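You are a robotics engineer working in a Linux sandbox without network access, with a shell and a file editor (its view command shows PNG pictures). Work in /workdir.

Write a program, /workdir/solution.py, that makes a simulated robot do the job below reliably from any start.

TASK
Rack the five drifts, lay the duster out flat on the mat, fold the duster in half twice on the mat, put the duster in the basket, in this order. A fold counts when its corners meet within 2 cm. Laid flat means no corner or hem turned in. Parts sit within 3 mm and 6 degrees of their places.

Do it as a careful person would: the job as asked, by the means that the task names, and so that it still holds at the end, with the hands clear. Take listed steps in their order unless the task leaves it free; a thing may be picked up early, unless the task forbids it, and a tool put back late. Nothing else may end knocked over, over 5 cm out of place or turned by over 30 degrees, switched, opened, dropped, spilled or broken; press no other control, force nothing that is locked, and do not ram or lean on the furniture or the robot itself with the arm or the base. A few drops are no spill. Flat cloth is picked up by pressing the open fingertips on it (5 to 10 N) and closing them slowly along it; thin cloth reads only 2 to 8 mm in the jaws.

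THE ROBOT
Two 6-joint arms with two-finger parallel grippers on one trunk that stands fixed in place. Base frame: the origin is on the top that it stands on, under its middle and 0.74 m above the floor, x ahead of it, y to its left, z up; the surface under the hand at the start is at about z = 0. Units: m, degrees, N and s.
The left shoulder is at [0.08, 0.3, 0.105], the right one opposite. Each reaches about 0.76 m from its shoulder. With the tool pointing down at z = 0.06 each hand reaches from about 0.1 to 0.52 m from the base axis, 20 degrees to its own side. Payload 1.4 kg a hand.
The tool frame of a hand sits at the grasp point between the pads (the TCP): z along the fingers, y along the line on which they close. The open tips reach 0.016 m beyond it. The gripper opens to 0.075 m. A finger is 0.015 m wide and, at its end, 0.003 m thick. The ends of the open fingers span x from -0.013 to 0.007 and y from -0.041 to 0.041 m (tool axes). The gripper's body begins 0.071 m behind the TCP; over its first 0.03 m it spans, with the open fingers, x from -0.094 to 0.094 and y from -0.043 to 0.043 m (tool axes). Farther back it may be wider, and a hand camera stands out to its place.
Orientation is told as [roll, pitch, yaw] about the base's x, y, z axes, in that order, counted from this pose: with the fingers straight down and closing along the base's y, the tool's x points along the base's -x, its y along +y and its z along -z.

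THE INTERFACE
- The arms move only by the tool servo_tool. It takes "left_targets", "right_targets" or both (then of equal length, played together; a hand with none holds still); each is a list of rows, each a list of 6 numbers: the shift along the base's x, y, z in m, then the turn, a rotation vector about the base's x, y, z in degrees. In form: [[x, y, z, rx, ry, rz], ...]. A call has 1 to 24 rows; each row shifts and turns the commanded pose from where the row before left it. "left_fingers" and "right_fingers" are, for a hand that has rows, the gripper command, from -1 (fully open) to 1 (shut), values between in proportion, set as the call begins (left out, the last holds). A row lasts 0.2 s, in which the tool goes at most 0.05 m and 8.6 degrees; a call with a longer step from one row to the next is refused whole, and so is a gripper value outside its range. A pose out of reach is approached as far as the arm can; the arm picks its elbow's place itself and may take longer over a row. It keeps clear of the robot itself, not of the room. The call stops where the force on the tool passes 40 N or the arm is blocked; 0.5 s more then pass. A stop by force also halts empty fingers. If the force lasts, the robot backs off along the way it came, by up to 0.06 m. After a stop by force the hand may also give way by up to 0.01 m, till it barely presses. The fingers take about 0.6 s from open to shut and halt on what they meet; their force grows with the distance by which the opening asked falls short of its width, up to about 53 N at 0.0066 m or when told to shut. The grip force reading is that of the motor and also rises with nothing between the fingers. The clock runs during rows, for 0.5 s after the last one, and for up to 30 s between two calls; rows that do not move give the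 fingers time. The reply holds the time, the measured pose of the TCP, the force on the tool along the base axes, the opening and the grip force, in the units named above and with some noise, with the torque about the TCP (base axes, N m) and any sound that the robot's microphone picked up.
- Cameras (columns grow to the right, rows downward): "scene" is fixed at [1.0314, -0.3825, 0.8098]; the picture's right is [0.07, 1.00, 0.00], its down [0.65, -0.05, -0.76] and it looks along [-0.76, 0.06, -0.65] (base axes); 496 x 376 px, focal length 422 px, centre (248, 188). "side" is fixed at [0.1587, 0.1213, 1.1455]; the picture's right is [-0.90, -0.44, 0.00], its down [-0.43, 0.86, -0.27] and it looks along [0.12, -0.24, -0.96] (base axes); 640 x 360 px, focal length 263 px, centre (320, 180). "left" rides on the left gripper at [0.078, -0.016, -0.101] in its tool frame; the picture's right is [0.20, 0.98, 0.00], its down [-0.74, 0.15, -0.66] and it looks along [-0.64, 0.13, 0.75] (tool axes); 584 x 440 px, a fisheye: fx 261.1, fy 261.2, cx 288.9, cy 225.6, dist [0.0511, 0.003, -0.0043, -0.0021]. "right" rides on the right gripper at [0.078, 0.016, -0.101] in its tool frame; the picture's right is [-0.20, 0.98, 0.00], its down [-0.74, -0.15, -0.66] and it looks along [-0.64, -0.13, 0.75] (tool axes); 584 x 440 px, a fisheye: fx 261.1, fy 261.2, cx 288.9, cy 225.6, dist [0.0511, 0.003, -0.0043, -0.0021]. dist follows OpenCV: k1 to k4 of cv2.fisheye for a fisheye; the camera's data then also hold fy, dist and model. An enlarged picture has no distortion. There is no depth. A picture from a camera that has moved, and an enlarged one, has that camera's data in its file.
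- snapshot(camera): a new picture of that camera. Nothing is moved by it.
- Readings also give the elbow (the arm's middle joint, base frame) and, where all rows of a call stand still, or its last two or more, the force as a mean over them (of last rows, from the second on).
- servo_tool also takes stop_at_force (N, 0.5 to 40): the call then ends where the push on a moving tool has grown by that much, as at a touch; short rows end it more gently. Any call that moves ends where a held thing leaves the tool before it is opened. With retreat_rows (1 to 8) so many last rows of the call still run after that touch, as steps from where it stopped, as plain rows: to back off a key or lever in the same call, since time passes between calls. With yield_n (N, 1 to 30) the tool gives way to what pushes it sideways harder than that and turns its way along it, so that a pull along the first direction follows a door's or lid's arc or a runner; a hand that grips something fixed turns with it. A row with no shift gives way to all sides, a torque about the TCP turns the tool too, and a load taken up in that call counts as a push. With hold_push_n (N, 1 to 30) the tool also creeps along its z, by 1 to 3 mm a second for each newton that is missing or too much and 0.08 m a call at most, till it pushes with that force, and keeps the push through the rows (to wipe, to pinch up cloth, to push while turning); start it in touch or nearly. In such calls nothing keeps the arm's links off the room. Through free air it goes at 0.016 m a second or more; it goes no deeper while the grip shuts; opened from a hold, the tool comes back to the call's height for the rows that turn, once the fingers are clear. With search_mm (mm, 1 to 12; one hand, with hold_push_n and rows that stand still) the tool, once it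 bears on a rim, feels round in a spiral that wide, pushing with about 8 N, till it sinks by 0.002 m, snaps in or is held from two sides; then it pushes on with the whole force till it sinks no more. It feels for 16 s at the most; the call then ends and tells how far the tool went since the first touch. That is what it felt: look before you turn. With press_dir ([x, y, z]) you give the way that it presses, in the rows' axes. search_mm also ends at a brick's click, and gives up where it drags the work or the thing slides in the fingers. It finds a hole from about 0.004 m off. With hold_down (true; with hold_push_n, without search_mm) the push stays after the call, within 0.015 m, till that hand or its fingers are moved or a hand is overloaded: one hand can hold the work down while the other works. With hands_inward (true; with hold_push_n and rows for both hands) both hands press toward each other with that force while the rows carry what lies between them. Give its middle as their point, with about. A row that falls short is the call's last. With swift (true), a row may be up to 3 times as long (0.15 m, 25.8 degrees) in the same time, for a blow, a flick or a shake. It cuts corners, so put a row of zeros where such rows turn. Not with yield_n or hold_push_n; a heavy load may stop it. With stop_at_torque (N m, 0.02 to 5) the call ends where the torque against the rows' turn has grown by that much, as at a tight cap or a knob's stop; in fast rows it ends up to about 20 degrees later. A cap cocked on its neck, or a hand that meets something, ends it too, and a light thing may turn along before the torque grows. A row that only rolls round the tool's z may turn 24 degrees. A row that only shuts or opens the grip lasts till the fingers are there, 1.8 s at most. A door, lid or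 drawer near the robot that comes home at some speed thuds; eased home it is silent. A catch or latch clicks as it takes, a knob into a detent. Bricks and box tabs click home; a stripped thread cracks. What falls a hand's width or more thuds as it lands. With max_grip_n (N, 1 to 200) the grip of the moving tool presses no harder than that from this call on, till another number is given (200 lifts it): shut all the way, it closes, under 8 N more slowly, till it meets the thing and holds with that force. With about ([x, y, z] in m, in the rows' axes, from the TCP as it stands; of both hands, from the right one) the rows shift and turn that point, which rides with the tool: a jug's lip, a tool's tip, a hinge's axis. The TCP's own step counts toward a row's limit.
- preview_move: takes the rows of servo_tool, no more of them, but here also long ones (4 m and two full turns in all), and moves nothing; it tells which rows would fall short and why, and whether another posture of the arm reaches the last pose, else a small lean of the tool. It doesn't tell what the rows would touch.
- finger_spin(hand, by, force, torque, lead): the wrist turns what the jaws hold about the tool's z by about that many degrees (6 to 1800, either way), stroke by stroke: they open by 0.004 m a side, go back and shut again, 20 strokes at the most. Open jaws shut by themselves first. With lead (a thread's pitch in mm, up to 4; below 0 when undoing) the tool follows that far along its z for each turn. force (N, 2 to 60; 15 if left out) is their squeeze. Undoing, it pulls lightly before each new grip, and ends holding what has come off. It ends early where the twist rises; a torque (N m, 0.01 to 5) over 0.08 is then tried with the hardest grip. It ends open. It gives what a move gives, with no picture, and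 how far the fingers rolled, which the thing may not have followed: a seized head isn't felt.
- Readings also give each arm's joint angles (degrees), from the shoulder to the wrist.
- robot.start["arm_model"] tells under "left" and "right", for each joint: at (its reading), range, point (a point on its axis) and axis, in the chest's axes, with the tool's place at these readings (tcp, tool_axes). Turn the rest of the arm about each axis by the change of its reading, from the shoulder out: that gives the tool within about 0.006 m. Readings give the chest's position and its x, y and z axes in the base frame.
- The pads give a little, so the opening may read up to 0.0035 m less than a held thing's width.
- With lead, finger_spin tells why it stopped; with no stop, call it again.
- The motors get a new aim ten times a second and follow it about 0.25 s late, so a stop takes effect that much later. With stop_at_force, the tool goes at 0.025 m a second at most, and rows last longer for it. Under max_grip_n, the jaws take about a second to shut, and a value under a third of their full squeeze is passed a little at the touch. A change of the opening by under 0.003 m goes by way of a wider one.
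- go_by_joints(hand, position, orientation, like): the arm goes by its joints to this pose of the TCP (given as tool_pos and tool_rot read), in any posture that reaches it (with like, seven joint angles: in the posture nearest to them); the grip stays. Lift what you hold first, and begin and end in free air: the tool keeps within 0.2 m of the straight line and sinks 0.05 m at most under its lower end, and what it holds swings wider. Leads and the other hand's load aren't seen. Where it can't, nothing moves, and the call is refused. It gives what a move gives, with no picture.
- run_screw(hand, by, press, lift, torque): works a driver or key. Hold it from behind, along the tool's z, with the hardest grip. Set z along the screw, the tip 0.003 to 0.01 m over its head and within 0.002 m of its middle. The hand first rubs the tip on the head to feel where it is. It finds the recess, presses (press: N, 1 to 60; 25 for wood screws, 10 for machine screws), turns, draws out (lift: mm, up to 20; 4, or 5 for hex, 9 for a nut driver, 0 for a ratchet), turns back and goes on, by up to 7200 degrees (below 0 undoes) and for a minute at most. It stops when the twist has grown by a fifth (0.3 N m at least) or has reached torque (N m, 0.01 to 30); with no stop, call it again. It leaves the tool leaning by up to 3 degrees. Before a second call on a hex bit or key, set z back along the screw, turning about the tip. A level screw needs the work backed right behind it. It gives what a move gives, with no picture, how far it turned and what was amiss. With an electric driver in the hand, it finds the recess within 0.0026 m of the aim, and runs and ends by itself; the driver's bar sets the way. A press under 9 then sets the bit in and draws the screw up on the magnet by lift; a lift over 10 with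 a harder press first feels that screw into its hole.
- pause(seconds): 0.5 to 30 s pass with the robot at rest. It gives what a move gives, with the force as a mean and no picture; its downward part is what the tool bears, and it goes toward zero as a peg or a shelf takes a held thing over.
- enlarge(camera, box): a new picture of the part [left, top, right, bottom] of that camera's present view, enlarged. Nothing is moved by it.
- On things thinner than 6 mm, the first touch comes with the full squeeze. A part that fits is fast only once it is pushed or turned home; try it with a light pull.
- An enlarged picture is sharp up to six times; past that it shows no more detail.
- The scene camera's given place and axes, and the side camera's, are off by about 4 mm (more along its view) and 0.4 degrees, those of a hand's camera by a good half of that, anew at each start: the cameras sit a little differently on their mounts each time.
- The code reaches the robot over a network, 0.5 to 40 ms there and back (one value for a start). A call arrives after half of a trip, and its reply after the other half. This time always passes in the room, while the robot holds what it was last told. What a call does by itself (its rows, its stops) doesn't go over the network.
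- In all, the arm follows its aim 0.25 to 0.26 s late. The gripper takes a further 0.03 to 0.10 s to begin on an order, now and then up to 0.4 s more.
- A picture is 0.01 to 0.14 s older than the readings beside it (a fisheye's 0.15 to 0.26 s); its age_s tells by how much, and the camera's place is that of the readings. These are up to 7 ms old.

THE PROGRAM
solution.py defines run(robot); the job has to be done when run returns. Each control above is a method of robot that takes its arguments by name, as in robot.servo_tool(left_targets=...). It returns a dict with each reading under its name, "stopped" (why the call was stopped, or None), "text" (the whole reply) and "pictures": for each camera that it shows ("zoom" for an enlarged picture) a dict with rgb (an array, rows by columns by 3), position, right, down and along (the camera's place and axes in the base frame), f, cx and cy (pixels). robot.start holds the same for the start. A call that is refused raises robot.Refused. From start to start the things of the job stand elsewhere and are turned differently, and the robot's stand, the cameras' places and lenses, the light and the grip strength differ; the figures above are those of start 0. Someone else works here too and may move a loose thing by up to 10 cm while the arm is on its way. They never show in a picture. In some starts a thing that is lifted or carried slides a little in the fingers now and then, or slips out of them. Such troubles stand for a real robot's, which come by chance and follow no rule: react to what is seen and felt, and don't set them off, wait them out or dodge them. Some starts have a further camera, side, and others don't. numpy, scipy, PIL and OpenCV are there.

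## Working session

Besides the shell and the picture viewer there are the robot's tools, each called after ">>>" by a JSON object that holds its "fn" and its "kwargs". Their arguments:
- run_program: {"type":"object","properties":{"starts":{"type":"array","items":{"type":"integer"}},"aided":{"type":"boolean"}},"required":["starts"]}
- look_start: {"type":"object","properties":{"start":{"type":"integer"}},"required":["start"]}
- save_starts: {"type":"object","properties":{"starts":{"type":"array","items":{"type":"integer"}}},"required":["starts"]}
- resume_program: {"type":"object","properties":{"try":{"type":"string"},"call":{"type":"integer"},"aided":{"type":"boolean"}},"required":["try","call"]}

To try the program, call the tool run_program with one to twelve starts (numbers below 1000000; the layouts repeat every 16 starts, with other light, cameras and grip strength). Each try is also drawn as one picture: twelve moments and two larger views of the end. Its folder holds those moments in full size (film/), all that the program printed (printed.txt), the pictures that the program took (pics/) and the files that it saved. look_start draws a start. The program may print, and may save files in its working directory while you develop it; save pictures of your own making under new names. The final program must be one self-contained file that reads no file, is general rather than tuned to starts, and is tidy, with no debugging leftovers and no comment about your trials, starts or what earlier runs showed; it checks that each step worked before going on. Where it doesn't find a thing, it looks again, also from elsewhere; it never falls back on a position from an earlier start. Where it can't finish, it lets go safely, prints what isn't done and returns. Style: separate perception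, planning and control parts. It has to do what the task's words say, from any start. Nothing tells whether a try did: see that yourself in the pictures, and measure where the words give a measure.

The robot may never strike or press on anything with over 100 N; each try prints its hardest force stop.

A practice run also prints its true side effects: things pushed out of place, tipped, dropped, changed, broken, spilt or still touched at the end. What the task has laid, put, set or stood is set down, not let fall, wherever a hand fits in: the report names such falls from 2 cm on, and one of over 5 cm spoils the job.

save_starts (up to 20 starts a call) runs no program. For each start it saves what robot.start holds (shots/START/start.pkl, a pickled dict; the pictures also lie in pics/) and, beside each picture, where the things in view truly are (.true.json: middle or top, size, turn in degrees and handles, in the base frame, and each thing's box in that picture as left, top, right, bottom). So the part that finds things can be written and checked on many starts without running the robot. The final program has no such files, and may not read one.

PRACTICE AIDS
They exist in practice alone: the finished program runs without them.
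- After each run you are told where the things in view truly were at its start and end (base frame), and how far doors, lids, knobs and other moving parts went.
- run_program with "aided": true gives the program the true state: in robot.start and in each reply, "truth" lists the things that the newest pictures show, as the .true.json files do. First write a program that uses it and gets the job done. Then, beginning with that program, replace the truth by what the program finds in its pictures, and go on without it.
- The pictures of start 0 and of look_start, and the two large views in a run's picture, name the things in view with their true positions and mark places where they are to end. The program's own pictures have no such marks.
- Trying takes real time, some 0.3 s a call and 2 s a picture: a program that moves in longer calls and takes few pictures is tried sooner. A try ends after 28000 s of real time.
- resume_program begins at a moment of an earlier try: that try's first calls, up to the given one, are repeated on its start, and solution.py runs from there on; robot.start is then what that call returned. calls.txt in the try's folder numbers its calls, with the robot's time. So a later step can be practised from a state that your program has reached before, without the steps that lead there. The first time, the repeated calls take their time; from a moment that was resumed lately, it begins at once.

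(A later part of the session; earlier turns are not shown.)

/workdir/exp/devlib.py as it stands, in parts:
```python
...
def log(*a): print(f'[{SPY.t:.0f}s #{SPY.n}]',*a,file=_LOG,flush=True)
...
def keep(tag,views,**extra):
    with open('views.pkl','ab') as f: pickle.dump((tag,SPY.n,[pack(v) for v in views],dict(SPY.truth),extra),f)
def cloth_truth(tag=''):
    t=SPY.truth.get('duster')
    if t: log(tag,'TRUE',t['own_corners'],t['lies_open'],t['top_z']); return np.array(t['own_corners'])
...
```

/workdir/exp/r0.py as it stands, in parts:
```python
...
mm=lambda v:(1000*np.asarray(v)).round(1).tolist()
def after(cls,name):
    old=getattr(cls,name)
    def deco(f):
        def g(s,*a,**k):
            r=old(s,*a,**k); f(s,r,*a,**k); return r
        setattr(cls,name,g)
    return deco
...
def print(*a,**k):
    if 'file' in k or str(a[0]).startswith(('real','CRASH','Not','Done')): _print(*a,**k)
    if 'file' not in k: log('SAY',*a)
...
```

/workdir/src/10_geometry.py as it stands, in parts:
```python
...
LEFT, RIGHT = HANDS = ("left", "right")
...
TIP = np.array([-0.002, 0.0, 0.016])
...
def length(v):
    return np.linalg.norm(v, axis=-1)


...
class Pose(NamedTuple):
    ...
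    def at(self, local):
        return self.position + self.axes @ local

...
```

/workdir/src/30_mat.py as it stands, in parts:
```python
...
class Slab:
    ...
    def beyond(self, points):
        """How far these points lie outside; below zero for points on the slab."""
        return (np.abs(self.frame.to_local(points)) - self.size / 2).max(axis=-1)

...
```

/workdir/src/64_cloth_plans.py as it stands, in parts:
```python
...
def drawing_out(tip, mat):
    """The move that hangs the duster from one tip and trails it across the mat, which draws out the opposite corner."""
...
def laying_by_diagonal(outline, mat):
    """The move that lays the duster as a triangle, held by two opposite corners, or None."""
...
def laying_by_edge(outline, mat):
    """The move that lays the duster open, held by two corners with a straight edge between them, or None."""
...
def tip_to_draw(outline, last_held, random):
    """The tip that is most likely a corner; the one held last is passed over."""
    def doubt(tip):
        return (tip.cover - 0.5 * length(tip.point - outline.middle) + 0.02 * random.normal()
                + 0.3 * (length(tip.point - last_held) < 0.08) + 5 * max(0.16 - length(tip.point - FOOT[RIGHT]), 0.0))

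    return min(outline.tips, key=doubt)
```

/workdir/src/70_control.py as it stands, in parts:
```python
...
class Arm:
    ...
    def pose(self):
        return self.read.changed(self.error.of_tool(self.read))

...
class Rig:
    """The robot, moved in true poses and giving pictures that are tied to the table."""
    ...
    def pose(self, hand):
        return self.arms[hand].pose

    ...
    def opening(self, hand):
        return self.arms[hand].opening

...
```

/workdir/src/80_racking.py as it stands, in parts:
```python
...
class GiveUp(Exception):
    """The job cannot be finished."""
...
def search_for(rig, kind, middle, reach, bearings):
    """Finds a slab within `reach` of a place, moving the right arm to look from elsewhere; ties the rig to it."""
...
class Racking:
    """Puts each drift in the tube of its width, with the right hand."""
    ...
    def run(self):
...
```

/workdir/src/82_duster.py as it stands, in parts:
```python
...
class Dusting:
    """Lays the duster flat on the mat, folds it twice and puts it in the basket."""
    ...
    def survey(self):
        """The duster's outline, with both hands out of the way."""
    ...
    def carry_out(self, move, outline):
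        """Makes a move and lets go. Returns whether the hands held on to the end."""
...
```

```bash
cd /workdir; cat src/80_racking.py src/82_duster.py exp/devlib.py exp/r0.py exp/r1.py dev.py fake.py
```

```text
# ======================================================================================
# The job: racking the drifts
# ======================================================================================


class Mishap(Exception):
    """A step did not work as planned; the job lets go, looks again and goes on."""


class GiveUp(Exception):
    """The job cannot be finished."""


def need(result, trouble):
    if not result:
        raise Mishap(trouble)
    return result


def search_for(rig, kind, middle, reach, bearings):
    """Finds a slab within `reach` of a place, moving the right arm to look from elsewhere; ties the rig to it."""
    rig.tie_to(None)
    chart = Chart.around(middle, reach, np.clip(kind.size.max() / 80, 0.003, 0.005))
    for towards in bearings:
        rig.travel({RIGHT: overlooking(RIGHT, towards)}, opening=JAW_SPAN)
        for camera in [*rig.fixed, RIGHT]:
            view = rig.look(camera) if camera in HANDS else rig.look_closer(camera, at_height(middle, 0.0), reach)
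            slab = find_slab(kind, view, chart)
            if slab:
                rig.tie_to(slab)
                return slab
    raise GiveUp(f"the {kind.__name__.lower()} was not found")


class Racking:
    """Puts each drift in the tube of its width, with the right hand."""

    def __init__(self, rig, rack):
        self.rig, self.rack = rig, rack
        self.drifts = {}
        self.held = None

    def run(self):
        failures = np.zeros(len(DRIFT_WIDTHS))
        for _ in range(24):
            self.survey()
            if self.rack.filled.all():
                return
            grasps = [grasp_for(RIGHT, self.drifts[i], self.balls(i)) for i in np.flatnonzero(~self.rack.filled)]
            _, grasp, drift = min(grasps, key=lambda grasp: grasp[0] + 40 * failures[grasp[2].index])
            try:
                self.pick_up(drift, grasp)
                if SLANTS_TO_RACK[0] - 3 < slant(self.held) < SLANTS_TO_RACK[1] + 3:
                    self.insert()
            except Mishap as mishap:
                print(f"The {DRIFT_NAMES[drift.index]} drift: {mishap}.")
                failures[drift.index] += 1
            self.put_aside()
        raise GiveUp("not all the drifts would go in")

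    def seated(self, index):
        return Drift(index, at_height(self.rack.socket(index), self.rack.top + DRIFT_LENGTH / 2), UP)

    def balls(self, index):
        return obstacles([drift for i, drift in self.drifts.items() if i != index], self.rack)

    def survey(self):
        """Finds all the drifts, looking from more sides for as long as one of them is in doubt."""
        rig, rack, paints, support = self.rig, self.rack, [], {}
        middle = at_height(rack.frame.to_base([0.07, 0.0]), 0.02)
        for aside, reach in ((-20, 0.22), (20, 0.22), (0, 0.3), (45, 0.35), (-40, 0.35)):
            rig.travel({RIGHT: overlooking(RIGHT, arm_bearing(RIGHT, rack.frame.centre) + aside)}, opening=JAW_SPAN)
            paints += map(Paints, [rig.look(RIGHT), *(rig.look_closer(camera, middle, reach) for camera in rig.fixed)])
            for index in [i for i in range(len(DRIFT_WIDTHS)) if support.get(i, 0) < 1.5]:
                rack.filled[index] = is_there(self.seated(index), paints)
                support[index], self.drifts[index] = (np.inf, self.seated(index)) if rack.filled[index] else find_drift(index, paints)
            if min(support.values()) >= 1.5:
                return
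        if min(support.values()) < 0.7:
            raise GiveUp(f"the {DRIFT_NAMES[min(support, key=support.get)]} drift was not found")

    def holding(self):
        return self.held is not None and abs(self.rig.opening(RIGHT) - 2 * self.held.radius + 0.001) < 0.004

    def between_fingers(self, drift, doubt):
        """Where a drift that is near its expected place between the fingers is, in tool axes, or None."""
        view = self.rig.look_closer(RIGHT, drift.centre, 0.05)
        view.clear[:] = 1
        seen = fitted(drift, Paints(view), doubt, 0.006)
        return seen and seen.in_tool(self.rig.pose(RIGHT))

    def pick_up(self, drift, grasp):
        rig, width = self.rig, 2 * drift.radius
        need(rig.travel({RIGHT: within_reach(RIGHT, grasp.moved(0.045 * UP))}, opening=width + 0.035), "the way was blocked")
        doubt = (0.008, 0.003, 0.5) if drift.axis[2] == 1 else (0.005, 0.008, 6.0)
        seen = need(fitted(drift, Paints(rig.look(RIGHT)), doubt, 0.01), "it is not where it was")
        if drift.axis[2] < 0.5:
            _, grasp, seen = grasp_for(RIGHT, at_rest(seen), self.balls(drift.index))
        else:
            grasp = grasp.moved(seen.centre - drift.centre)
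        near = {RIGHT: within_reach(RIGHT, grasp.moved(0.028 * UP))}
        rig.line(near, opening=width + WIDE_MARGIN)
        rig.settle(near, within=0.003, tries=2)
        need(rig.line({RIGHT: grasp}, speed=2 * CREEP if drift.axis[2] > 0.9 else CREEP, free=False), "the hand met something")
        rig.hold([RIGHT], opening=0.0)
        self.held = clamped(seen.in_tool(rig.pose(RIGHT)))
        need(self.holding(), "the fingers missed it")
        self.held = self.between_fingers(self.held.in_base(rig.pose(RIGHT)), (0.002, 0.001, 1.0)) or self.held

    def insert(self):
        """Lowers the held drift into its tube; where it meets the lip, lifts it and aims anew."""
        rig, rack = self.rig, self.rack
        floor = at_height(rack.socket(self.held.index), rack.top)
        seat, depth = standing_pose(RIGHT, self.held, floor, self.balls(self.held.index)), rack.LIP - rack.top
        need(rig.travel({RIGHT: seat.moved((depth + 0.022) * UP)}) and self.holding(), "it did not get to the rack")
        forward = unit(at_height(across(seat.axes[:, 1]), 0.0))
        for allowance in (0.0, 0.0, 0.0025, -0.0025):
            self.held = self.between_fingers(self.held.in_base(rig.pose(RIGHT)), (0.0012, 0.003, 2.0)) or self.held
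            seat = plumbed(seat, self.held, floor + allowance * forward)
            rig.move({RIGHT: [seat.moved((depth + 0.011) * UP)]}, CREEP)
            rig.look(RIGHT)
            rig.settle({RIGHT: seat.moved((depth + 0.005) * UP)}, within=0.0015)
            rig.line({RIGHT: seat}, speed=CREEP, free=False)
            need(self.holding(), "it slipped out of the fingers")
            if self.held.in_base(rig.pose(RIGHT)).foot[2] < rack.LIP - 0.007:
                rack.filled[self.held.index] = True
                self.let_go()
                return
            rig.line({RIGHT: seat.moved((depth + 0.018) * UP)}, free=False)
        raise Mishap("it would not go into its tube")

    def put_aside(self):
        """Sets down a drift that is still held, and leaves the hand open and clear."""
        if self.holding():
            pose = regrasp_pose(RIGHT, self.held, self.rack, self.balls(self.held.index))
            self.rig.travel({RIGHT: pose.moved(0.03 * UP)})
            self.rig.look(RIGHT)
            self.rig.line({RIGHT: pose.moved(-0.003 * UP)}, speed=CREEP, free=False)
        if self.held:
            self.let_go()

    def let_go(self):
        self.rig.hold([RIGHT], opening=min(max(2 * self.held.radius, self.rig.opening(RIGHT)) + 0.014, JAW_SPAN))
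        self.rig.line({RIGHT: self.rig.pose(RIGHT).moved(0.04 * UP)}, free=False)
        self.held = None


# ======================================================================================
# The job: the duster
# ======================================================================================

PINCH_PUSH = {"hold_push_n": 8, "press_dir": [0, 0, -1]}


class Dusting:
    """Lays the duster flat on the mat, folds it twice and puts it in the basket."""

    def __init__(self, rig, mat, rack):
        self.rig, self.mat, self.rack = rig, mat, rack
        self.random = np.random.default_rng(0)
        self.views = []

    def survey(self):
        """The duster's outline, with both hands out of the way."""
        rig = self.rig
        for reach in (0.25, 0.38):
            rig.travel({hand: lookout(hand, self.mat) for hand in HANDS}, opening=JAW_SPAN)
            middle = at_height(self.mat.frame.centre + [0.04, 0.0], 0.0)
            self.views = [rig.look_closer(camera, middle, reach) for camera in rig.fixed] + [rig.look(hand) for hand in HANDS]
            outline = find_duster(self.views, self.mat, self.rack)
            if outline and outline.tips:
                return outline
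        raise GiveUp("the duster was not found")

    def holds(self, hand):
        return 0.0004 < self.rig.opening(hand) < 0.02

    def pinch(self, grips, outline):
        """Presses the open fingertips on the cloth and shuts them along it; a hand that misses tries once more."""
        rig = self.rig
        hover = {hand: within_reach(hand, grip.pose.moved(0.045 * UP)) for hand, grip in grips.items()}
        need(rig.travel(hover), "the way was blocked")
        for hand, grip in grips.items():
            need(outline.still_lies_at(grip.tip.point, rig.look(hand)), "it is not where it was")
        for deeper in (0.0, 0.007):
            poses = {hand: grip.pose.moved(at_height(deeper * grip.tip.inward, 0.0)) for hand, grip in grips.items()}
            rig.line(shifted(poses, 0.015 * UP), opening={hand: grips[hand].opening + deeper for hand in poses}, free=False)
            rig.line(shifted(poses, -0.004 * UP), speed=CREEP, free=False)
            rig.hold(poses, rows=5, **PINCH_PUSH)
            rig.hold(poses, rows=6, opening=0.0, **PINCH_PUSH)
            rig.line(shifted({hand: rig.pose(hand) for hand in poses}, 0.03 * UP), free=False)
            grips = {hand: grip for hand, grip in grips.items() if not self.holds(hand)}
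            if not grips:
                return
        raise Mishap("the fingers missed it")

    def release(self, openings):
        """Sets the fingertips down, opens them along the cloth and lifts them."""
        rig = self.rig
        poses = {hand: rig.pose(hand).moved((CLOTH_LEVEL - rig.pose(hand).at(TIP)[2]) * UP) for hand in openings}
        if max(rig.pose(hand).at(TIP)[2] for hand in poses) > 0.025:
            rig.line(shifted(poses, 0.012 * UP), free=False)
        rig.line(poses, speed=CREEP, free=False)
        rig.hold(poses, rows=2, opening={hand: min(opening, 0.012 / (abs(poses[hand].axes[2, 1]) + 1e-3)) for hand, opening in openings.items()})
        rig.line(shifted(poses, 0.06 * UP), speed=2 * CREEP, free=False)

    def carry_out(self, move, outline):
        """Makes a move and lets go. Returns whether the hands held on to the end."""
        try:
            self.pinch(move.grips, outline)
            for stations in move.stretches:
                need(self.rig.line(*stations, speed=0.14, free=False), "the move was cut short")
                need(all(map(self.holds, move.grips)), "it slipped out of the fingers")
            return True
        except Mishap as mishap:
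            print(f"The duster: {mishap}.")
            return False
        finally:
            holding = {hand: grip.opening for hand, grip in move.grips.items() if self.holds(hand)}
            if holding:
                self.release(holding)


# ---------------- development only ----------------
import pickle, time, traceback
np.set_printoptions(suppress=True,linewidth=200,precision=3)
_LOG=open('log.txt','w')
def log(*a): print(f'[{SPY.t:.0f}s #{SPY.n}]',*a,file=_LOG,flush=True)
class Spy:
    def __init__(s,robot):
        global SPY; SPY=s
        s.r=robot; s.Refused=robot.Refused; s.start=dict(robot.start); s.t=0; s.n=0; s.truth={}; s.last={}; s.t0=time.time()
        s.see(s.start)
        if 'left_tool_pos' not in s.start: s.start.update({k:v for k,v in s.pause(seconds=0.5).items() if k!='pictures'})
        s.start['pictures']=dict(s.start.get('pictures') or {}); s.start['pictures'].pop('zoom',None)
        if 'scene' not in s.start['pictures']:
            for c in ('scene','side'): s.start['pictures'].update(s.snapshot(camera=c)['pictures'])
    def see(s,r):
        s.t=r.get('time_s',s.t); s.last.update({k:v for k,v in r.items() if k!='pictures'})
        for t in r.get('truth') or []: s.truth[t['name']]=t
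    def __getattr__(s,name):
        def f(**k):
            r=getattr(s.r,name)(**k); s.n+=1; s.see(r)
            if r.get('stopped'): log('  STOPPED:',r['stopped'])
            for l in r['text'].split('\n'):
                if not l.startswith(('left_','right_','time_s','chest','taken','left joints','right joints','stops so','stopped in')) and 'times;' not in l: log('  txt:',l[:200])
            return r
        return f
def pack(v):
    d=dict(v.__dict__); d['rgb']=cv2.imencode('.png',v.rgb.astype(np.uint8))[1]; d['clear']=cv2.imencode('.png',v.clear)[1]; return d
def keep(tag,views,**extra):
    with open('views.pkl','ab') as f: pickle.dump((tag,SPY.n,[pack(v) for v in views],dict(SPY.truth),extra),f)
def cloth_truth(tag=''):
    t=SPY.truth.get('duster')
    if t: log(tag,'TRUE',t['own_corners'],t['lies_open'],t['top_z']); return np.array(t['own_corners'])
def show(rig,h,tag=''):
    log(tag,h,rig.pose(h).at(TIP),'w',rig.opening(h),'F',SPY.last.get(h+'_wrist_force'),'g',SPY.last.get(h+'_grasp_force'))
def run(robot):
    try: main(Spy(robot))
    except Exception as e:
        log(traceback.format_exc()); print('CRASH',repr(e)[:200],[(f.name,f.lineno) for f in traceback.extract_tb(e.__traceback__)][-4:])
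    print('real',round(time.time()-SPY.t0),'cpu',round(time.process_time()))
def true_drift(i,rack):
    t=SPY.truth.get(DRIFT_NAMES[i]+' bearing drift')
    if t and 'mat' in SPY.truth: return at_height(rack.frame.to_base(np.array(t['centre'][:2])-SPY.truth['mat']['top'][:2]+[0.005,0.335]),t['centre'][2]),t['tilt']
    return np.full(3,np.nan),None
mm=lambda v:(1000*np.asarray(v)).round(1).tolist()
def after(cls,name):
    old=getattr(cls,name)
    def deco(f):
        def g(s,*a,**k):
            r=old(s,*a,**k); f(s,r,*a,**k); return r
        setattr(cls,name,g)
    return deco
_print=print
def print(*a,**k):
    if 'file' in k or str(a[0]).startswith(('real','CRASH','Not','Done')): _print(*a,**k)
    if 'file' not in k: log('SAY',*a)
@after(Racking,'survey')
def _(s,r): log('SURVEY',s.rack.filled*1,[(i,round(1000*float(np.nan_to_num(length(d.centre-true_drift(i,s.rack)[0])))),round(float(np.degrees(np.arccos(d.axis[2]))))) for i,d in s.drifts.items() if not s.rack.filled[i]])
@after(Racking,'between_fingers')
def _(s,r,d,doubt):
    P=s.rig.pose(RIGHT); t,tl=true_drift(d.index,s.rack); b=(r or d.in_tool(P)).in_base(P)
    log('  FING',d.index,'NONE' if r is None else '','chg',mm(b.foot-d.foot),'err',mm(b.centre-t),'tilt',tl,round(float(np.degrees(np.arccos(min(1,b.axis[2])))),1),'slant',round(slant(b.in_tool(P))),'head',mm(b.in_tool(P).head))
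@after(Rig,'line')
def _(s,r,*a,**k):
    R=globals().get('RK')
    if R and R.held and k.get('speed')==CREEP: log('  DOWN',mm(R.held.in_base(s.pose(RIGHT)).foot-at_height(R.rack.socket(R.held.index),0)),SPY.last['right_wrist_force'])
@after(Racking,'__init__')
def _(s,r,*a): globals()['RK']=s
def main(robot):
    rig=Rig(robot); rack=search_for(rig,Rack,np.array([0.24,-0.6]),0.24,(-88,-40,-65)); Racking(rig,rack).run(); print('Done')
"""offline helpers"""
import glob,pickle,sys,json,time
for _f in sorted(glob.glob('/workdir/src/*.py')): exec(compile(open(_f).read(),_f,'exec'))
np.set_printoptions(suppress=True,linewidth=200,precision=4)
def shots(run):
    out=[]
    with open(f'/workdir/runs/{run}/shots.pkl','rb') as f:
        while True:
            try: tag,cam,pic,st=pickle.load(f)
            except EOFError: break
            pic['rgb']=cv2.imdecode(pic['rgb'],1); out.append((tag,cam,pic,st))
    return out
def pose_of(st,h): return Pose(np.array(st[h+'_tool_pos']),Rotation.from_euler('xyz',st[h+'_tool_rot'],degrees=True).as_matrix()@FINGERS_DOWN)
def view_of(pic,st):
    v=View(pic)
    for h in HANDS: v.hide(arm_parts(h,pose_of(st,h),st[h+"_grip_width"],False))
    return v
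def tile(ims,cols,out='/workdir/my/m.png',w=None,labels=None):
    ims=[np.ascontiguousarray(np.clip(i,0,255).astype(np.uint8)) for i in ims]
    ims=[np.dstack([i]*3) if i.ndim==2 else i for i in ims]
    if w: ims=[cv2.resize(i,(w,i.shape[0]*w//i.shape[1]),interpolation=cv2.INTER_AREA) for i in ims]
    if labels:
        for i,l in zip(ims,labels): cv2.putText(i,str(l),(2,11),0,0.4,(0,0,0),2); cv2.putText(i,str(l),(2,11),0,0.4,(255,255,255),1)
    H=max(i.shape[0] for i in ims);W=max(i.shape[1] for i in ims)
    ims=[np.pad(i,((0,H-i.shape[0]),(0,W-i.shape[1]),(0,0))) for i in ims]
    while len(ims)%cols: ims.append(ims[0]*0)
    cv2.imwrite(out,np.vstack([np.hstack(ims[i:i+cols]) for i in range(0,len(ims),cols)])[:,:,::-1])
def true(st,name): return next(t for t in st['truth'] if t['name'].startswith(name))
def kept(run):
    out=[]
    with open(f'/workdir/runs/{run}/views.pkl','rb') as f:
        while True:
            try: tag,n,vs,truth,extra=pickle.load(f)
            except EOFError: break
            out.append((tag,n,vs,truth,extra))
    return out
def unpack(d):
    v=View.__new__(View); v.__dict__.update(d); v.rgb=cv2.imdecode(d['rgb'],1).astype(np.float32); v.clear=cv2.imdecode(d['clear'],0); return v
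def top(v,chart,z=0.004):
    rgb,sh=v.look_up(at_height(chart.places(),z)); return rgb*(0.45+0.55*sh[...,None])
def states(run,which=(0,),w=230,tag_='state',cell=0.0015):
    ims=[];lab=[]
    for tag,n,vs,truth,ex in kept(run):
        if tag!=tag_: continue
        c=ex['mat']['centre']; ch=Chart(c-[0.17,0.27],c+[0.28,0.3],cell)
        for k in which:
            im=np.ascontiguousarray(top(unpack(vs[k]),ch))
            for i,p in enumerate(truth.get('duster',{}).get('own_corners',[])): cv2.putText(im,str(i),tuple((ch.pixel(p)+[-6,6]).astype(int).tolist()),0,0.6,(0,160,255),2)
            ims.append(im); lab.append(f'{run[9:]} #{n} {truth.get("duster",{}).get("lies_open","")}')
    return ims,lab
def pic(path):
    d=json.load(open(path[:-4]+'.json')); d['rgb']=cv2.imread(path)[:,:,::-1]; return View(d)
NAMES=['red','purple','blue','green','orange']
def rack_of(ex): return Rack(Frame(**ex['rack']))
def true_drifts(tr,rack):
    r0=np.array(tr['mat']['top'][:2])+[-0.005,-0.335]
    return [(Drift(i,at_height(rack.frame.to_base(np.array(tr[n+' bearing drift']['centre'][:2])-r0),tr[n+' bearing drift']['centre'][2]),UP),tr[n+' bearing drift']['tilt']) for i,n in enumerate(NAMES)]
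"""kinematic stand-in for the robot: catches crashes before a real run"""
import sys,pickle,os,time,numpy as np
os.makedirs('/tmp/fk',exist_ok=True); os.chdir('/tmp/fk')
exec(compile(open('/workdir/solution.py').read(),'/workdir/solution.py','exec'))
class Fake:
    class Refused(Exception): pass
    def __init__(s,n):
        import json
        s.start=pickle.load(open(f'/workdir/shots/{n}/start.pkl','rb')); s.start['truth']=json.load(open(f'/workdir/shots/{n}/pics/000_scene.true.json'))['things']; s.st=dict(s.start); s.st['text']='time_s'; s.calls=0
    def servo_tool(s,**k):
        s.calls+=1
        for h in HANDS:
            if h+'_targets' not in k: continue
            rows=np.array(k[h+'_targets']); assert len(rows)<=24 and length(rows[:,:3]).max()<=0.05*(3 if k.get("swift") else 1) and length(rows[:,3:]).max()<=8.6,rows
            P=Pose(np.array(s.st[h+'_tool_pos']),Rotation.from_euler('xyz',s.st[h+'_tool_rot'],degrees=True).as_matrix())
            for r in rows: P=P.changed(r)
            s.st[h+'_tool_pos']=P.position.tolist(); s.st[h+'_tool_rot']=Rotation.from_matrix(P.axes).as_euler('xyz',degrees=True).tolist()
            if h+'_fingers' in k: s.st[h+'_grip_width']=max(0.002,(1-k[h+'_fingers'])*0.0375); s.st[h+'_grasp_force']=50
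        s.st['time_s']+=0.2*len(rows)+0.5
        return dict(s.st)
    def pause(s,seconds): return dict(s.st)
    def snapshot(s,camera): return dict(text='time_s',stopped=None,pictures={camera:s.start['pictures'][camera]})
    def enlarge(s,camera,box): return dict(text='time_s',stopped=None,pictures={'zoom':s.start['pictures'][camera]})
f=Fake(int(sys.argv[1]) if len(sys.argv)>1 else 0)
if len(sys.argv)>2: exec(sys.argv[2])
run(f); print('calls',f.calls,'time',f.st['time_s'])
```

```bash
cd /workdir; cat >> src/82_duster.py <<'E'

    def flatten(self):
        """Moves the duster until it lies flat on the mat. Returns its outline."""
        last, last_held = None, np.full(2, np.inf)
        for _ in range(MOST_MOVES):
            outline = self.survey()
            if lies_flat(outline, self.mat):
                return outline
            move = None
            if outline.area > 0.62 or last == "diagonal":
                move = laying_by_edge(outline, self.mat)
            if not move and last != "diagonal":
                move = laying_by_diagonal(outline, self.mat)
            move = move or drawing_out(tip_to_draw(outline, last_held, self.random), self.mat)
            if self.carry_out(move, outline):
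                last, last_held = move.kind, self.rig.pose(RIGHT).at(TIP)[:2]
        raise GiveUp("the duster would not lie flat")
E
sed -i 's/^PINCH_PUSH = .*/&\nMOST_MOVES = 24/' src/82_duster.py
cat >> src/45_duster.py <<'E'


def lies_flat(outline, mat):
    """Whether the outline is a full square with sharp corners, all of it on the mat."""
    corners = [tip for tip in outline.tips if tip.cover < 0.33]
    if len(corners) != 4 or mat.beyond(outline.rim).max() > 0:
        return False
    points = np.array([tip.point for tip in corners])
    return (length(points - np.roll(points, 1, axis=0)).min() > 0.285 and length(points[:2] - points[2:]).min() > 0.405
            and max(map(outline.bend_between, corners, corners[1:] + corners[:1])) < 0.015)
E
cat > exp/f1.py <<'E'
@after(Dusting,'survey')
def _(s,r):
    cloth_truth('STATE'); log('  area',round(r.area,2),'tips',[(mm(t.point),round(float(t.cover),2)) for t in r.tips]); keep('state',s.views,mat=s.mat.frame.__dict__,rack=s.rack.frame.__dict__)
@after(Dusting,'carry_out')
def _(s,r,move,o): log('MOVED',move.kind,r,{h:(mm(g.spot),round(g.yaw),round(float(np.degrees(np.arccos(-g.pose.axes[2,2])))),round(g.opening,3),round(g.cost)) for h,g in move.grips.items()})
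@after(Dusting,'pinch')
def _(s,r,grips,o): log('  pinched',{h:s.rig.opening(h) for h in grips})
E
cat > exp/f2.py <<'E'
MOST_MOVES=7
def main(robot):
    rig=Rig(robot); rack=search_for(rig,Rack,np.array([0.24,-0.6]),0.24,(-88,-40,-65))
    try:
        if not globals().get('SKIP'): Racking(rig,rack).run()
        print('Done rack',SPY.t)
        mat=search_for(rig,Mat,np.array([0.22,-0.25]),0.35,(-47,0,30))
        Dusting(rig,mat,rack).flatten(); print('Done flat')
    except GiveUp as e: print('Not done',e)
E
./mk r0 f1 f2; python3 fake.py 3 "SKIP=1"; tail -30 /tmp/fk/log.txt
```

```text
Done rack 3.7
Not done the duster would not lie flat
real 6 cpu 7
[10s #9]   area 0.21 tips [([192.6, -319.6], 0.35), ([294.6, -364.6], 0.32), ([317.1, -318.1], 0.36), ([308.1, -190.6], 0.26), ([213.6, -187.6], 0.38), ([167.1, -235.6], 0.41)]
[24s #17]   pinched {'right': 0.002}
[40s #24] MOVED tip True {'right': ([291.5, -205.5], 39, 0, np.float64(0.056), 57)}
[44s #29] STATE TRUE [[0.202, -0.308, 0.004], [0.167, -0.231, 0.004], [0.257, -0.293, 0.075], [0.284, -0.364, 0.004]] 0.19 0.078
[44s #29]   area 0.21 tips [([192.6, -319.6], 0.35), ([294.6, -363.1], 0.33), ([317.1, -318.1], 0.36), ([308.1, -190.6], 0.26), ([213.6, -187.6], 0.38), ([167.1, -235.6], 0.41)]
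[58s #37]   pinched {'right': 0.002}
[74s #44] MOVED tip True {'right': ([291.5, -205.5], 39, 0, np.float64(0.056), 57)}
[78s #49] STATE TRUE [[0.202, -0.308, 0.004], [0.167, -0.231, 0.004], [0.257, -0.293, 0.075], [0.284, -0.364, 0.004]] 0.19 0.078
[78s #49]   area 0.21 tips [([192.6, -319.6], 0.35), ([296.1, -363.1], 0.32), ([317.1, -318.1], 0.36), ([308.1, -190.6], 0.26), ([213.6, -187.6], 0.38), ([167.1, -235.6], 0.41)]
[92s #57]   pinched {'right': 0.002}
[108s #64] MOVED tip True {'right': ([291.5, -205.5], 39, 0, np.float64(0.056), 57)}
[112s #69] STATE TRUE [[0.202, -0.308, 0.004], [0.167, -0.231, 0.004], [0.257, -0.293, 0.075], [0.284, -0.364, 0.004]] 0.19 0.078
[112s #69]   area 0.21 tips [([192.6, -319.6], 0.35), ([294.6, -364.6], 0.32), ([317.1, -318.1], 0.36), ([308.1, -190.6], 0.26), ([213.6, -187.6], 0.38), ([167.1, -235.6], 0.41)]
[126s #77]   pinched {'right': 0.002}
[142s #84] MOVED tip True {'right': ([291.5, -205.5], 39, 0, np.float64(0.056), 57)}
[146s #89] STATE TRUE [[0.202, -0.308, 0.004], [0.167, -0.231, 0.004], [0.257, -0.293, 0.075], [0.284, -0.364, 0.004]] 0.19 0.078
[146s #89]   area 0.21 tips [([192.6, -319.6], 0.35), ([294.6, -364.6], 0.32), ([317.1, -318.1], 0.36), ([308.1, -190.6], 0.26), ([213.6, -187.6], 0.38), ([167.1, -235.6], 0.41)]
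[159s #97]   pinched {'right': 0.002}
[176s #104] MOVED tip True {'right': ([291.5, -205.5], 39, 0, np.float64(0.056), 57)}
[179s #109] STATE TRUE [[0.202, -0.308, 0.004], [0.167, -0.231, 0.004], [0.257, -0.293, 0.075], [0.284, -0.364, 0.004]] 0.19 0.078
[179s #109]   area 0.21 tips [([192.6, -319.6], 0.35), ([294.6, -364.6], 0.32), ([317.1, -318.1], 0.36), ([308.1, -190.6], 0.26), ([213.6, -187.6], 0.38), ([167.1, -235.6], 0.41)]
[193s #117]   pinched {'right': 0.002}
[210s #124] MOVED tip True {'right': ([291.5, -205.5], 39, 0, np.float64(0.056), 57)}
[213s #129] STATE TRUE [[0.202, -0.308, 0.004], [0.167, -0.231, 0.004], [0.257, -0.293, 0.075], [0.284, -0.364, 0.004]] 0.19 0.078
[213s #129]   area 0.21 tips [([192.6, -319.6], 0.35), ([294.6, -364.6], 0.32), ([317.1, -318.1], 0.36), ([308.1, -190.6], 0.26), ([213.6, -187.6], 0.38), ([167.1, -235.6], 0.41)]
[227s #137]   pinched {'right': 0.002}
[244s #144] MOVED tip True {'right': ([291.5, -205.5], 39, 0, np.float64(0.056), 57)}
[244s #144] SAY Not done the duster would not lie flat
[244s #144] SAY real 6 cpu 7
[244s #144] SAY calls 107 time 243.50000000000023
```

>>> {"fn": "run_program", "kwargs": {"starts": [48,49,50,51,52,53,54,55,60,62], "aided": true}}

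```text
start 48: the program ran to its end; ended at 555 s after 419 calls; force stops 0; side effects: none; picture: runs/018_start48/film.png
truly, at the start (base frame, m): red bearing drift middle [0.374, -0.584, 0.025], turned 97.0 degrees; purple bearing drift middle [0.332, -0.723, 0.025], turned -88.0 degrees; blue bearing drift middle [0.398, -0.682, 0.025], turned 71.0 degrees; green bearing drift middle [0.266, -0.802, 0.025], turned 97.0 degrees; orange bearing drift middle [0.333, -0.641, 0.025], turned 67.0 degrees; duster middle [0.264, -0.317, 0.024], its own corners [[0.204, -0.342, 0.004], [0.159, -0.279, 0.004], [0.282, -0.331, 0.051], [0.293, -0.395, 0.004]], 20% lying open; mat top [0.22, -0.3, 0.003], turned 90.0 degrees; cloth basket top [0.241, 0.1, 0.004], turned 77.0 degrees; clipboard middle [-0.105, -0.72, 0.009], turned 176.0 degrees; basket middle [0.241, 0.1, 0.02], turned 77.0 degrees
truly, at the end (base frame, m): red bearing drift middle [0.227, -0.683, 0.033], turned 122.0 degrees; purple bearing drift middle [0.227, -0.635, 0.033], turned -92.0 degrees; blue bearing drift middle [0.227, -0.587, 0.033], turned 64.0 degrees; green bearing drift middle [0.175, -0.663, 0.033], turned 100.0 degrees; orange bearing drift middle [0.175, -0.607, 0.033], turned -139.0 degrees; duster middle [0.302, -0.312, 0.012], its own corners [[0.233, -0.117, 0.014], [0.228, -0.34, 0.016], [0.371, -0.504, 0.012], [0.298, -0.408, 0.03]], 41% lying open; mat top [0.22, -0.3, 0.003], turned 90.0 degrees; cloth basket top [0.241, 0.1, 0.004], turned 77.0 degrees; basket middle [0.241, 0.1, 0.02], turned 77.0 degrees
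Done rack 281.8
Not done the duster would not lie flat
real 797 cpu 37

start 49: the program ran to its end; ended at 332 s after 250 calls; force stops 0; side effects: none; picture: runs/018_start49/film.png
truly, at the start (base frame, m): red bearing drift middle [0.152, -0.767, 0.025], turned -18.0 degrees; purple bearing drift middle [0.293, -0.684, 0.025], turned -36.0 degrees; blue bearing drift middle [0.386, -0.652, 0.025], turned -118.0 degrees; green bearing drift middle [0.416, -0.795, 0.025], turned 64.0 degrees; orange bearing drift middle [0.275, -0.807, 0.025], turned 154.0 degrees; duster middle [0.312, -0.309, 0.023], its own corners [[0.254, -0.363, 0.004], [0.213, -0.281, 0.007], [0.404, -0.32, 0.004], [0.34, -0.403, 0.004]], 23% lying open; mat top [0.22, -0.3, 0.003], turned 90.0 degrees; cloth basket top [0.254, 0.107, 0.004], turned 85.0 degrees; basket middle [0.254, 0.107, 0.02], turned 85.0 degrees
truly, at the end (base frame, m): red bearing drift middle [0.227, -0.683, 0.033], turned -11.0 degrees; purple bearing drift middle [0.227, -0.635, 0.033], turned -41.0 degrees; blue bearing drift middle [0.227, -0.587, 0.033], turned -128.0 degrees; green bearing drift middle [0.175, -0.663, 0.033], turned 72.0 degrees; orange bearing drift middle [0.175, -0.607, 0.033], turned 155.0 degrees; duster middle [0.282, -0.253, 0.009], its own corners [[0.131, -0.399, 0.023], [0.43, -0.406, 0.004], [0.405, -0.159, 0.012], [0.149, -0.146, 0.004]], 76% lying open; mat top [0.22, -0.3, 0.003], turned 90.0 degrees; cloth basket top [0.254, 0.107, 0.004], turned 85.0 degrees; basket middle [0.254, 0.107, 0.02], turned 85.0 degrees; clipboard middle [-0.105, -0.72, 0.009], turned 176.0 degrees
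Done rack 171.9
solution.py:1758: RuntimeWarning: invalid value encountered in arccos
  def _(s,r,move,o): log('MOVED',move.kind,r,{h:(mm(g.spot),round(g.yaw),round(float(np.degrees(np.arccos(-g.pose.axes[2,2])))),round(g.opening,3),round(g.cost)) for h,g in move.grips.items()})
CRASH ValueError('cannot convert float NaN to integer') [('main', 1768), ('flatten', 1682), ('g', 1735), ('_', 1758)]
real 483 cpu 22

start 50: the program ran to its end; ended at 247 s after 202 calls; force stops 0; side effects: none; picture: runs/018_start50/film.png
truly, at the start (base frame, m): red bearing drift middle [0.355, -0.641, 0.025], turned 169.0 degrees; purple bearing drift middle [0.279, -0.804, 0.025], turned -100.0 degrees; blue bearing drift middle [0.417, -0.64, 0.025], turned -56.0 degrees; green bearing drift middle [0.401, -0.736, 0.025], turned -115.0 degrees; orange bearing drift middle [0.352, -0.593, 0.025], turned -52.0 degrees; duster middle [0.257, -0.333, 0.027], its own corners [[0.227, -0.379, 0.005], [0.162, -0.323, 0.005], [0.284, -0.336, 0.065], [0.33, -0.383, 0.004]], 20% lying open; mat top [0.22, -0.3, 0.003], turned 90.0 degrees; cloth basket top [0.294, 0.088, 0.004], turned 102.0 degrees; basket middle [0.294, 0.088, 0.02], turned 102.0 degrees; clipboard middle [-0.105, -0.72, 0.009], turned 176.0 degrees
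truly, at the end (base frame, m): red bearing drift middle [0.227, -0.683, 0.033], turned 155.0 degrees; purple bearing drift middle [0.227, -0.635, 0.033], turned -96.0 degrees; blue bearing drift middle [0.227, -0.587, 0.033], turned -76.0 degrees; green bearing drift middle [0.175, -0.663, 0.033], turned -135.0 degrees; orange bearing drift middle [0.175, -0.607, 0.033], turned -62.0 degrees; duster middle [0.217, -0.246, 0.008], its own corners [[0.132, -0.07, 0.013], [0.342, -0.241, 0.008], [0.156, -0.471, 0.007], [0.36, -0.248, 0.004]], 46% lying open; mat top [0.22, -0.3, 0.003], turned 90.0 degrees; cloth basket top [0.294, 0.088, 0.004], turned 102.0 degrees; basket middle [0.294, 0.088, 0.02], turned 102.0 degrees; clipboard middle [-0.105, -0.72, 0.009], turned 176.0 degrees
Done rack 142.4
solution.py:1758: RuntimeWarning: invalid value encountered in arccos
  def _(s,r,move,o): log('MOVED',move.kind,r,{h:(mm(g.spot),round(g.yaw),round(float(np.degrees(np.arccos(-g.pose.axes[2,2])))),round(g.opening,3),round(g.cost)) for h,g in move.grips.items()})
CRASH ValueError('cannot convert float NaN to integer') [('main', 1768), ('flatten', 1682), ('g', 1735), ('_', 1758)]
real 353 cpu 16

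start 51: the program ran to its end; ended at 429 s after 289 calls; force stops 1, the hardest at 44 N; side effects: none; picture: runs/018_start51/film.png
truly, at the start (base frame, m): red bearing drift middle [0.142, -0.749, 0.025], turned 68.0 degrees; purple bearing drift middle [0.263, -0.545, 0.025], turned 133.0 degrees; blue bearing drift middle [0.328, -0.695, 0.025], turned 106.0 degrees; green bearing drift middle [0.339, -0.584, 0.025], turned 28.0 degrees; orange bearing drift middle [0.39, -0.81, 0.025], turned 121.0 degrees; duster middle [0.247, -0.269, 0.029], its own corners [[0.202, -0.308, 0.004], [0.167, -0.231, 0.004], [0.257, -0.293, 0.075], [0.284, -0.364, 0.004]], 19% lying open; mat top [0.22, -0.3, 0.003], turned 90.0 degrees; cloth basket top [0.209, 0.075, 0.004], turned 82.0 degrees; basket middle [0.209, 0.075, 0.02], turned 82.0 degrees
truly, at the end (base frame, m): red bearing drift middle [0.227, -0.683, 0.033], turned 83.0 degrees; purple bearing drift middle [0.227, -0.635, 0.033], turned 118.0 degrees; blue bearing drift middle [0.227, -0.587, 0.033], turned 106.0 degrees; green bearing drift middle [0.175, -0.663, 0.033], turned -22.0 degrees; orange bearing drift middle [0.175, -0.607, 0.033], turned 112.0 degrees; duster middle [0.307, -0.324, 0.014], its own corners [[0.33, -0.396, 0.006], [0.227, -0.132, 0.018], [0.247, -0.406, 0.007], [0.39, -0.5, 0.012]], 37% lying open; mat top [0.22, -0.3, 0.003], turned 90.0 degrees; cloth basket top [0.201, 0.065, 0.004], turned 86.0 degrees; basket middle [0.201, 0.065, 0.02], turned 86.0 degrees
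Done rack 150.7
Not done the duster would not lie flat
real 684 cpu 24

start 52: the program ran to its end; ended at 422 s after 278 calls; force stops 0; side effects: none; picture: runs/018_start52/film.png
truly, at the start (base frame, m): red bearing drift middle [0.337, -0.773, 0.025], turned 100.0 degrees; purple bearing drift middle [0.346, -0.63, 0.025], turned 178.0 degrees; blue bearing drift middle [0.218, -0.753, 0.025], turned -60.0 degrees; green bearing drift middle [0.292, -0.538, 0.025], turned 98.0 degrees; orange bearing drift middle [0.405, -0.636, 0.025], turned 157.0 degrees; duster middle [0.253, -0.253, 0.022], its own corners [[0.199, -0.311, 0.004], [0.143, -0.248, 0.004], [0.315, -0.22, 0.004], [0.318, -0.32, 0.008]], 25% lying open; mat top [0.22, -0.3, 0.003], turned 90.0 degrees; cloth basket top [0.266, 0.083, 0.004], turned 102.0 degrees; clipboard middle [-0.105, -0.72, 0.009], turned 176.0 degrees; basket middle [0.266, 0.083, 0.02], turned 102.0 degrees
truly, at the end (base frame, m): red bearing drift middle [0.227, -0.683, 0.033], turned 96.0 degrees; purple bearing drift middle [0.227, -0.635, 0.033], turned 152.0 degrees; blue bearing drift middle [0.227, -0.587, 0.033], turned -50.0 degrees; green bearing drift middle [0.175, -0.663, 0.033], turned 73.0 degrees; orange bearing drift middle [0.175, -0.607, 0.033], turned 126.0 degrees; duster middle [0.272, -0.29, 0.015], its own corners [[0.243, -0.167, 0.004], [0.304, -0.406, 0.029], [0.32, -0.471, 0.007], [0.241, -0.282, 0.027]], 32% lying open; mat top [0.22, -0.3, 0.003], turned 90.0 degrees; cloth basket top [0.266, 0.083, 0.004], turned 102.0 degrees; basket middle [0.266, 0.083, 0.02], turned 102.0 degrees
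Done rack 138.0
Not done the duster would not lie flat
real 669 cpu 21

start 53: the program ran to its end; ended at 192 s after 174 calls; force stops 0; side effects: none; picture: runs/018_start53/film.png
truly, at the start (base frame, m): red bearing drift middle [0.303, -0.796, 0.025], turned 114.0 degrees; purple bearing drift middle [0.31, -0.596, 0.025], turned 24.0 degrees; blue bearing drift middle [0.359, -0.728, 0.025], turned 174.0 degrees; green bearing drift middle [0.236, -0.771, 0.025], turned -70.0 degrees; orange bearing drift middle [0.414, -0.582, 0.025], turned -89.0 degrees; duster middle [0.223, -0.235, 0.024], its own corners [[0.18, -0.305, 0.004], [0.126, -0.223, 0.006], [0.292, -0.244, 0.032], [0.317, -0.277, 0.02]], 20% lying open; mat top [0.22, -0.3, 0.003], turned 90.0 degrees; cloth basket top [0.271, 0.073, 0.004], turned 88.0 degrees; basket middle [0.271, 0.073, 0.02], turned 88.0 degrees
truly, at the end (base frame, m): red bearing drift middle [0.227, -0.683, 0.033], turned 109.0 degrees; purple bearing drift middle [0.227, -0.635, 0.033], turned 9.0 degrees; blue bearing drift middle [0.227, -0.587, 0.033], turned 175.0 degrees; green bearing drift middle [0.175, -0.663, 0.033], turned -75.0 degrees; orange bearing drift middle [0.175, -0.607, 0.033], turned -118.0 degrees; duster middle [0.257, -0.228, 0.01], its own corners [[0.264, -0.363, 0.01], [0.309, -0.397, 0.004], [0.115, -0.149, 0.004], [0.213, -0.098, 0.052]], 36% lying open; mat top [0.22, -0.3, 0.003], turned 90.0 degrees; cloth basket top [0.271, 0.073, 0.004], turned 88.0 degrees; basket middle [0.271, 0.073, 0.02], turned 88.0 degrees
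Done rack 153.7
solution.py:1758: RuntimeWarning: invalid value encountered in arccos
  def _(s,r,move,o): log('MOVED',move.kind,r,{h:(mm(g.spot),round(g.yaw),round(float(np.degrees(np.arccos(-g.pose.axes[2,2])))),round(g.opening,3),round(g.cost)) for h,g in move.grips.items()})
CRASH ValueError('cannot convert float NaN to integer') [('main', 1768), ('flatten', 1682), ('g', 1735), ('_', 1758)]
real 229 cpu 14

start 54: the program ran to its end; ended at 431 s after 334 calls; force stops 0; side effects: none; picture: runs/018_start54/film.png
truly, at the start (base frame, m): red bearing drift middle [0.347, -0.655, 0.025], turned -113.0 degrees; purple bearing drift middle [0.392, -0.455, 0.025], turned -76.0 degrees; blue bearing drift middle [0.327, -0.498, 0.025], turned 173.0 degrees; green bearing drift middle [0.408, -0.546, 0.025], turned 87.0 degrees; orange bearing drift middle [0.295, -0.696, 0.025], turned -63.0 degrees; duster middle [0.183, -0.155, 0.027], its own corners [[0.144, -0.205, 0.004], [0.087, -0.149, 0.005], [0.217, -0.168, 0.067], [0.267, -0.205, 0.004]], 19% lying open; mat top [0.22, -0.2, 0.003], turned 90.0 degrees; cloth basket top [0.261, 0.221, 0.004], turned 83.0 degrees; basket middle [0.261, 0.221, 0.02], turned 83.0 degrees; clipboard middle [-0.105, -0.62, 0.009], turned 176.0 degrees
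truly, at the end (base frame, m): red bearing drift middle [0.227, -0.583, 0.033], turned -123.0 degrees; purple bearing drift middle [0.227, -0.535, 0.033], turned -87.0 degrees; blue bearing drift middle [0.227, -0.487, 0.033], turned 157.0 degrees; green bearing drift middle [0.175, -0.563, 0.033], turned 53.0 degrees; orange bearing drift middle [0.175, -0.507, 0.033], turned -76.0 degrees; duster middle [0.22, -0.234, 0.009], its own corners [[0.162, -0.44, 0.003], [0.375, -0.249, 0.013], [0.172, -0.035, 0.017], [0.337, -0.213, 0.004]], 50% lying open; mat top [0.22, -0.2, 0.003], turned 90.0 degrees; cloth basket top [0.261, 0.221, 0.004], turned 83.0 degrees; basket middle [0.261, 0.221, 0.02], turned 83.0 degrees; clipboard middle [-0.105, -0.62, 0.009], turned 176.0 degrees
Done rack 190.8
Not done the duster would not lie flat
real 622 cpu 27

start 55: the program ran to its end; ended at 223 s after 179 calls; force stops 0; side effects: none; picture: runs/018_start55/film.png
truly, at the start (base frame, m): red bearing drift middle [0.347, -0.56, 0.025], turned 130.0 degrees; purple bearing drift middle [0.372, -0.752, 0.025], turned -35.0 degrees; blue bearing drift middle [0.418, -0.669, 0.025], turned 62.0 degrees; green bearing drift middle [0.333, -0.615, 0.025], turned 160.0 degrees; orange bearing drift middle [0.417, -0.615, 0.025], turned -80.0 degrees; duster middle [0.264, -0.302, 0.027], its own corners [[0.213, -0.345, 0.004], [0.167, -0.27, 0.004], [0.298, -0.322, 0.059], [0.32, -0.386, 0.004]], 19% lying open; mat top [0.22, -0.3, 0.003], turned 90.0 degrees; cloth basket top [0.292, 0.094, 0.004], turned 69.0 degrees; basket middle [0.292, 0.094, 0.02], turned 69.0 degrees; clipboard middle [-0.105, -0.72, 0.009], turned 176.0 degrees
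truly, at the end (base frame, m): red bearing drift middle [0.227, -0.683, 0.033], turned 176.0 degrees; purple bearing drift middle [0.227, -0.635, 0.033], turned -47.0 degrees; blue bearing drift middle [0.227, -0.587, 0.033], turned 47.0 degrees; green bearing drift middle [0.175, -0.663, 0.033], turned 142.0 degrees; orange bearing drift middle [0.175, -0.607, 0.033], turned -133.0 degrees; duster middle [0.306, -0.321, 0.012], its own corners [[0.221, -0.114, 0.004], [0.26, -0.413, 0.004], [0.448, -0.484, 0.007], [0.201, -0.363, 0.004]], 47% lying open; mat top [0.22, -0.3, 0.003], turned 90.0 degrees; cloth basket top [0.292, 0.094, 0.004], turned 69.0 degrees; basket middle [0.292, 0.094, 0.02], turned 69.0 degrees
Done rack 141.6
solution.py:1758: RuntimeWarning: invalid value encountered in arccos
  def _(s,r,move,o): log('MOVED',move.kind,r,{h:(mm(g.spot),round(g.yaw),round(float(np.degrees(np.arccos(-g.pose.axes[2,2])))),round(g.opening,3),round(g.cost)) for h,g in move.grips.items()})
CRASH ValueError('cannot convert float NaN to integer') [('main', 1768), ('flatten', 1682), ('g', 1735), ('_', 1758)]
real 301 cpu 16

start 60: the program ran to its end; ended at 531 s after 411 calls; force stops 0; side effects: none; picture: runs/018_start60/film.png
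truly, at the start (base frame, m): red bearing drift middle [0.376, -0.644, 0.025], turned -73.0 degrees; purple bearing drift middle [0.321, -0.573, 0.025], turned -1.0 degrees; blue bearing drift middle [0.424, -0.529, 0.025], turned 56.0 degrees; green bearing drift middle [0.321, -0.679, 0.025], turned -110.0 degrees; orange bearing drift middle [0.365, -0.491, 0.025], turned -39.0 degrees; duster middle [0.256, -0.183, 0.028], its own corners [[0.224, -0.23, 0.004], [0.162, -0.176, 0.007], [0.288, -0.205, 0.061], [0.322, -0.246, 0.004]], 18% lying open; mat top [0.22, -0.2, 0.003], turned 90.0 degrees; cloth basket top [0.308, 0.207, 0.004], turned 91.0 degrees; basket middle [0.308, 0.207, 0.02], turned 91.0 degrees; clipboard middle [-0.105, -0.62, 0.009], turned 176.0 degrees
truly, at the end (base frame, m): red bearing drift middle [0.227, -0.583, 0.033], turned -82.0 degrees; purple bearing drift middle [0.227, -0.535, 0.033], turned -3.0 degrees; blue bearing drift middle [0.227, -0.487, 0.033], turned 45.0 degrees; green bearing drift middle [0.175, -0.563, 0.033], turned -121.0 degrees; orange bearing drift middle [0.175, -0.507, 0.033], turned -74.0 degrees; duster middle [0.334, -0.246, 0.012], its own corners [[0.471, -0.108, 0.011], [0.203, -0.085, 0.004], [0.193, -0.378, 0.016], [0.477, -0.4, -0.001]], 78% lying open; mat top [0.22, -0.2, 0.003], turned 90.0 degrees; cloth basket top [0.308, 0.207, 0.004], turned 91.0 degrees; basket middle [0.308, 0.207, 0.02], turned 91.0 degrees
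Done rack 279.9
Not done the duster would not lie flat
real 777 cpu 28

start 62: the program ran to its end; ended at 487 s after 341 calls; force stops 0; side effects: none; picture: runs/018_start62/film.png
truly, at the start (base frame, m): red bearing drift middle [0.308, -0.616, 0.025], turned 38.0 degrees; purple bearing drift middle [0.416, -0.674, 0.025], turned -29.0 degrees; blue bearing drift middle [0.393, -0.52, 0.025], turned -152.0 degrees; green bearing drift middle [0.255, -0.71, 0.025], turned 17.0 degrees; orange bearing drift middle [0.345, -0.49, 0.025], turned 84.0 degrees; duster middle [0.292, -0.185, 0.027], its own corners [[0.247, -0.233, 0.004], [0.2, -0.158, 0.004], [0.343, -0.204, 0.055], [0.34, -0.279, 0.004]], 19% lying open; mat top [0.22, -0.2, 0.003], turned 90.0 degrees; cloth basket top [0.302, 0.218, 0.004], turned 92.0 degrees; basket middle [0.302, 0.218, 0.02], turned 92.0 degrees; clipboard middle [-0.105, -0.62, 0.009], turned 176.0 degrees
truly, at the end (base frame, m): red bearing drift middle [0.227, -0.583, 0.033], turned 32.0 degrees; purple bearing drift middle [0.227, -0.535, 0.033], turned -31.0 degrees; blue bearing drift middle [0.227, -0.487, 0.033], turned -167.0 degrees; green bearing drift middle [0.175, -0.563, 0.033], turned 12.0 degrees; orange bearing drift middle [0.175, -0.507, 0.033], turned 10.0 degrees; duster middle [0.285, -0.241, 0.011], its own corners [[0.223, -0.039, 0.013], [0.284, -0.296, 0.009], [0.315, -0.443, 0.007], [0.22, -0.318, 0.004]], 35% lying open; mat top [0.22, -0.2, 0.003], turned 90.0 degrees; cloth basket top [0.302, 0.218, 0.004], turned 92.0 degrees; basket middle [0.302, 0.218, 0.02], turned 92.0 degrees
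Done rack 197.9
Not done the duster would not lie flat
real 769 cpu 28
```

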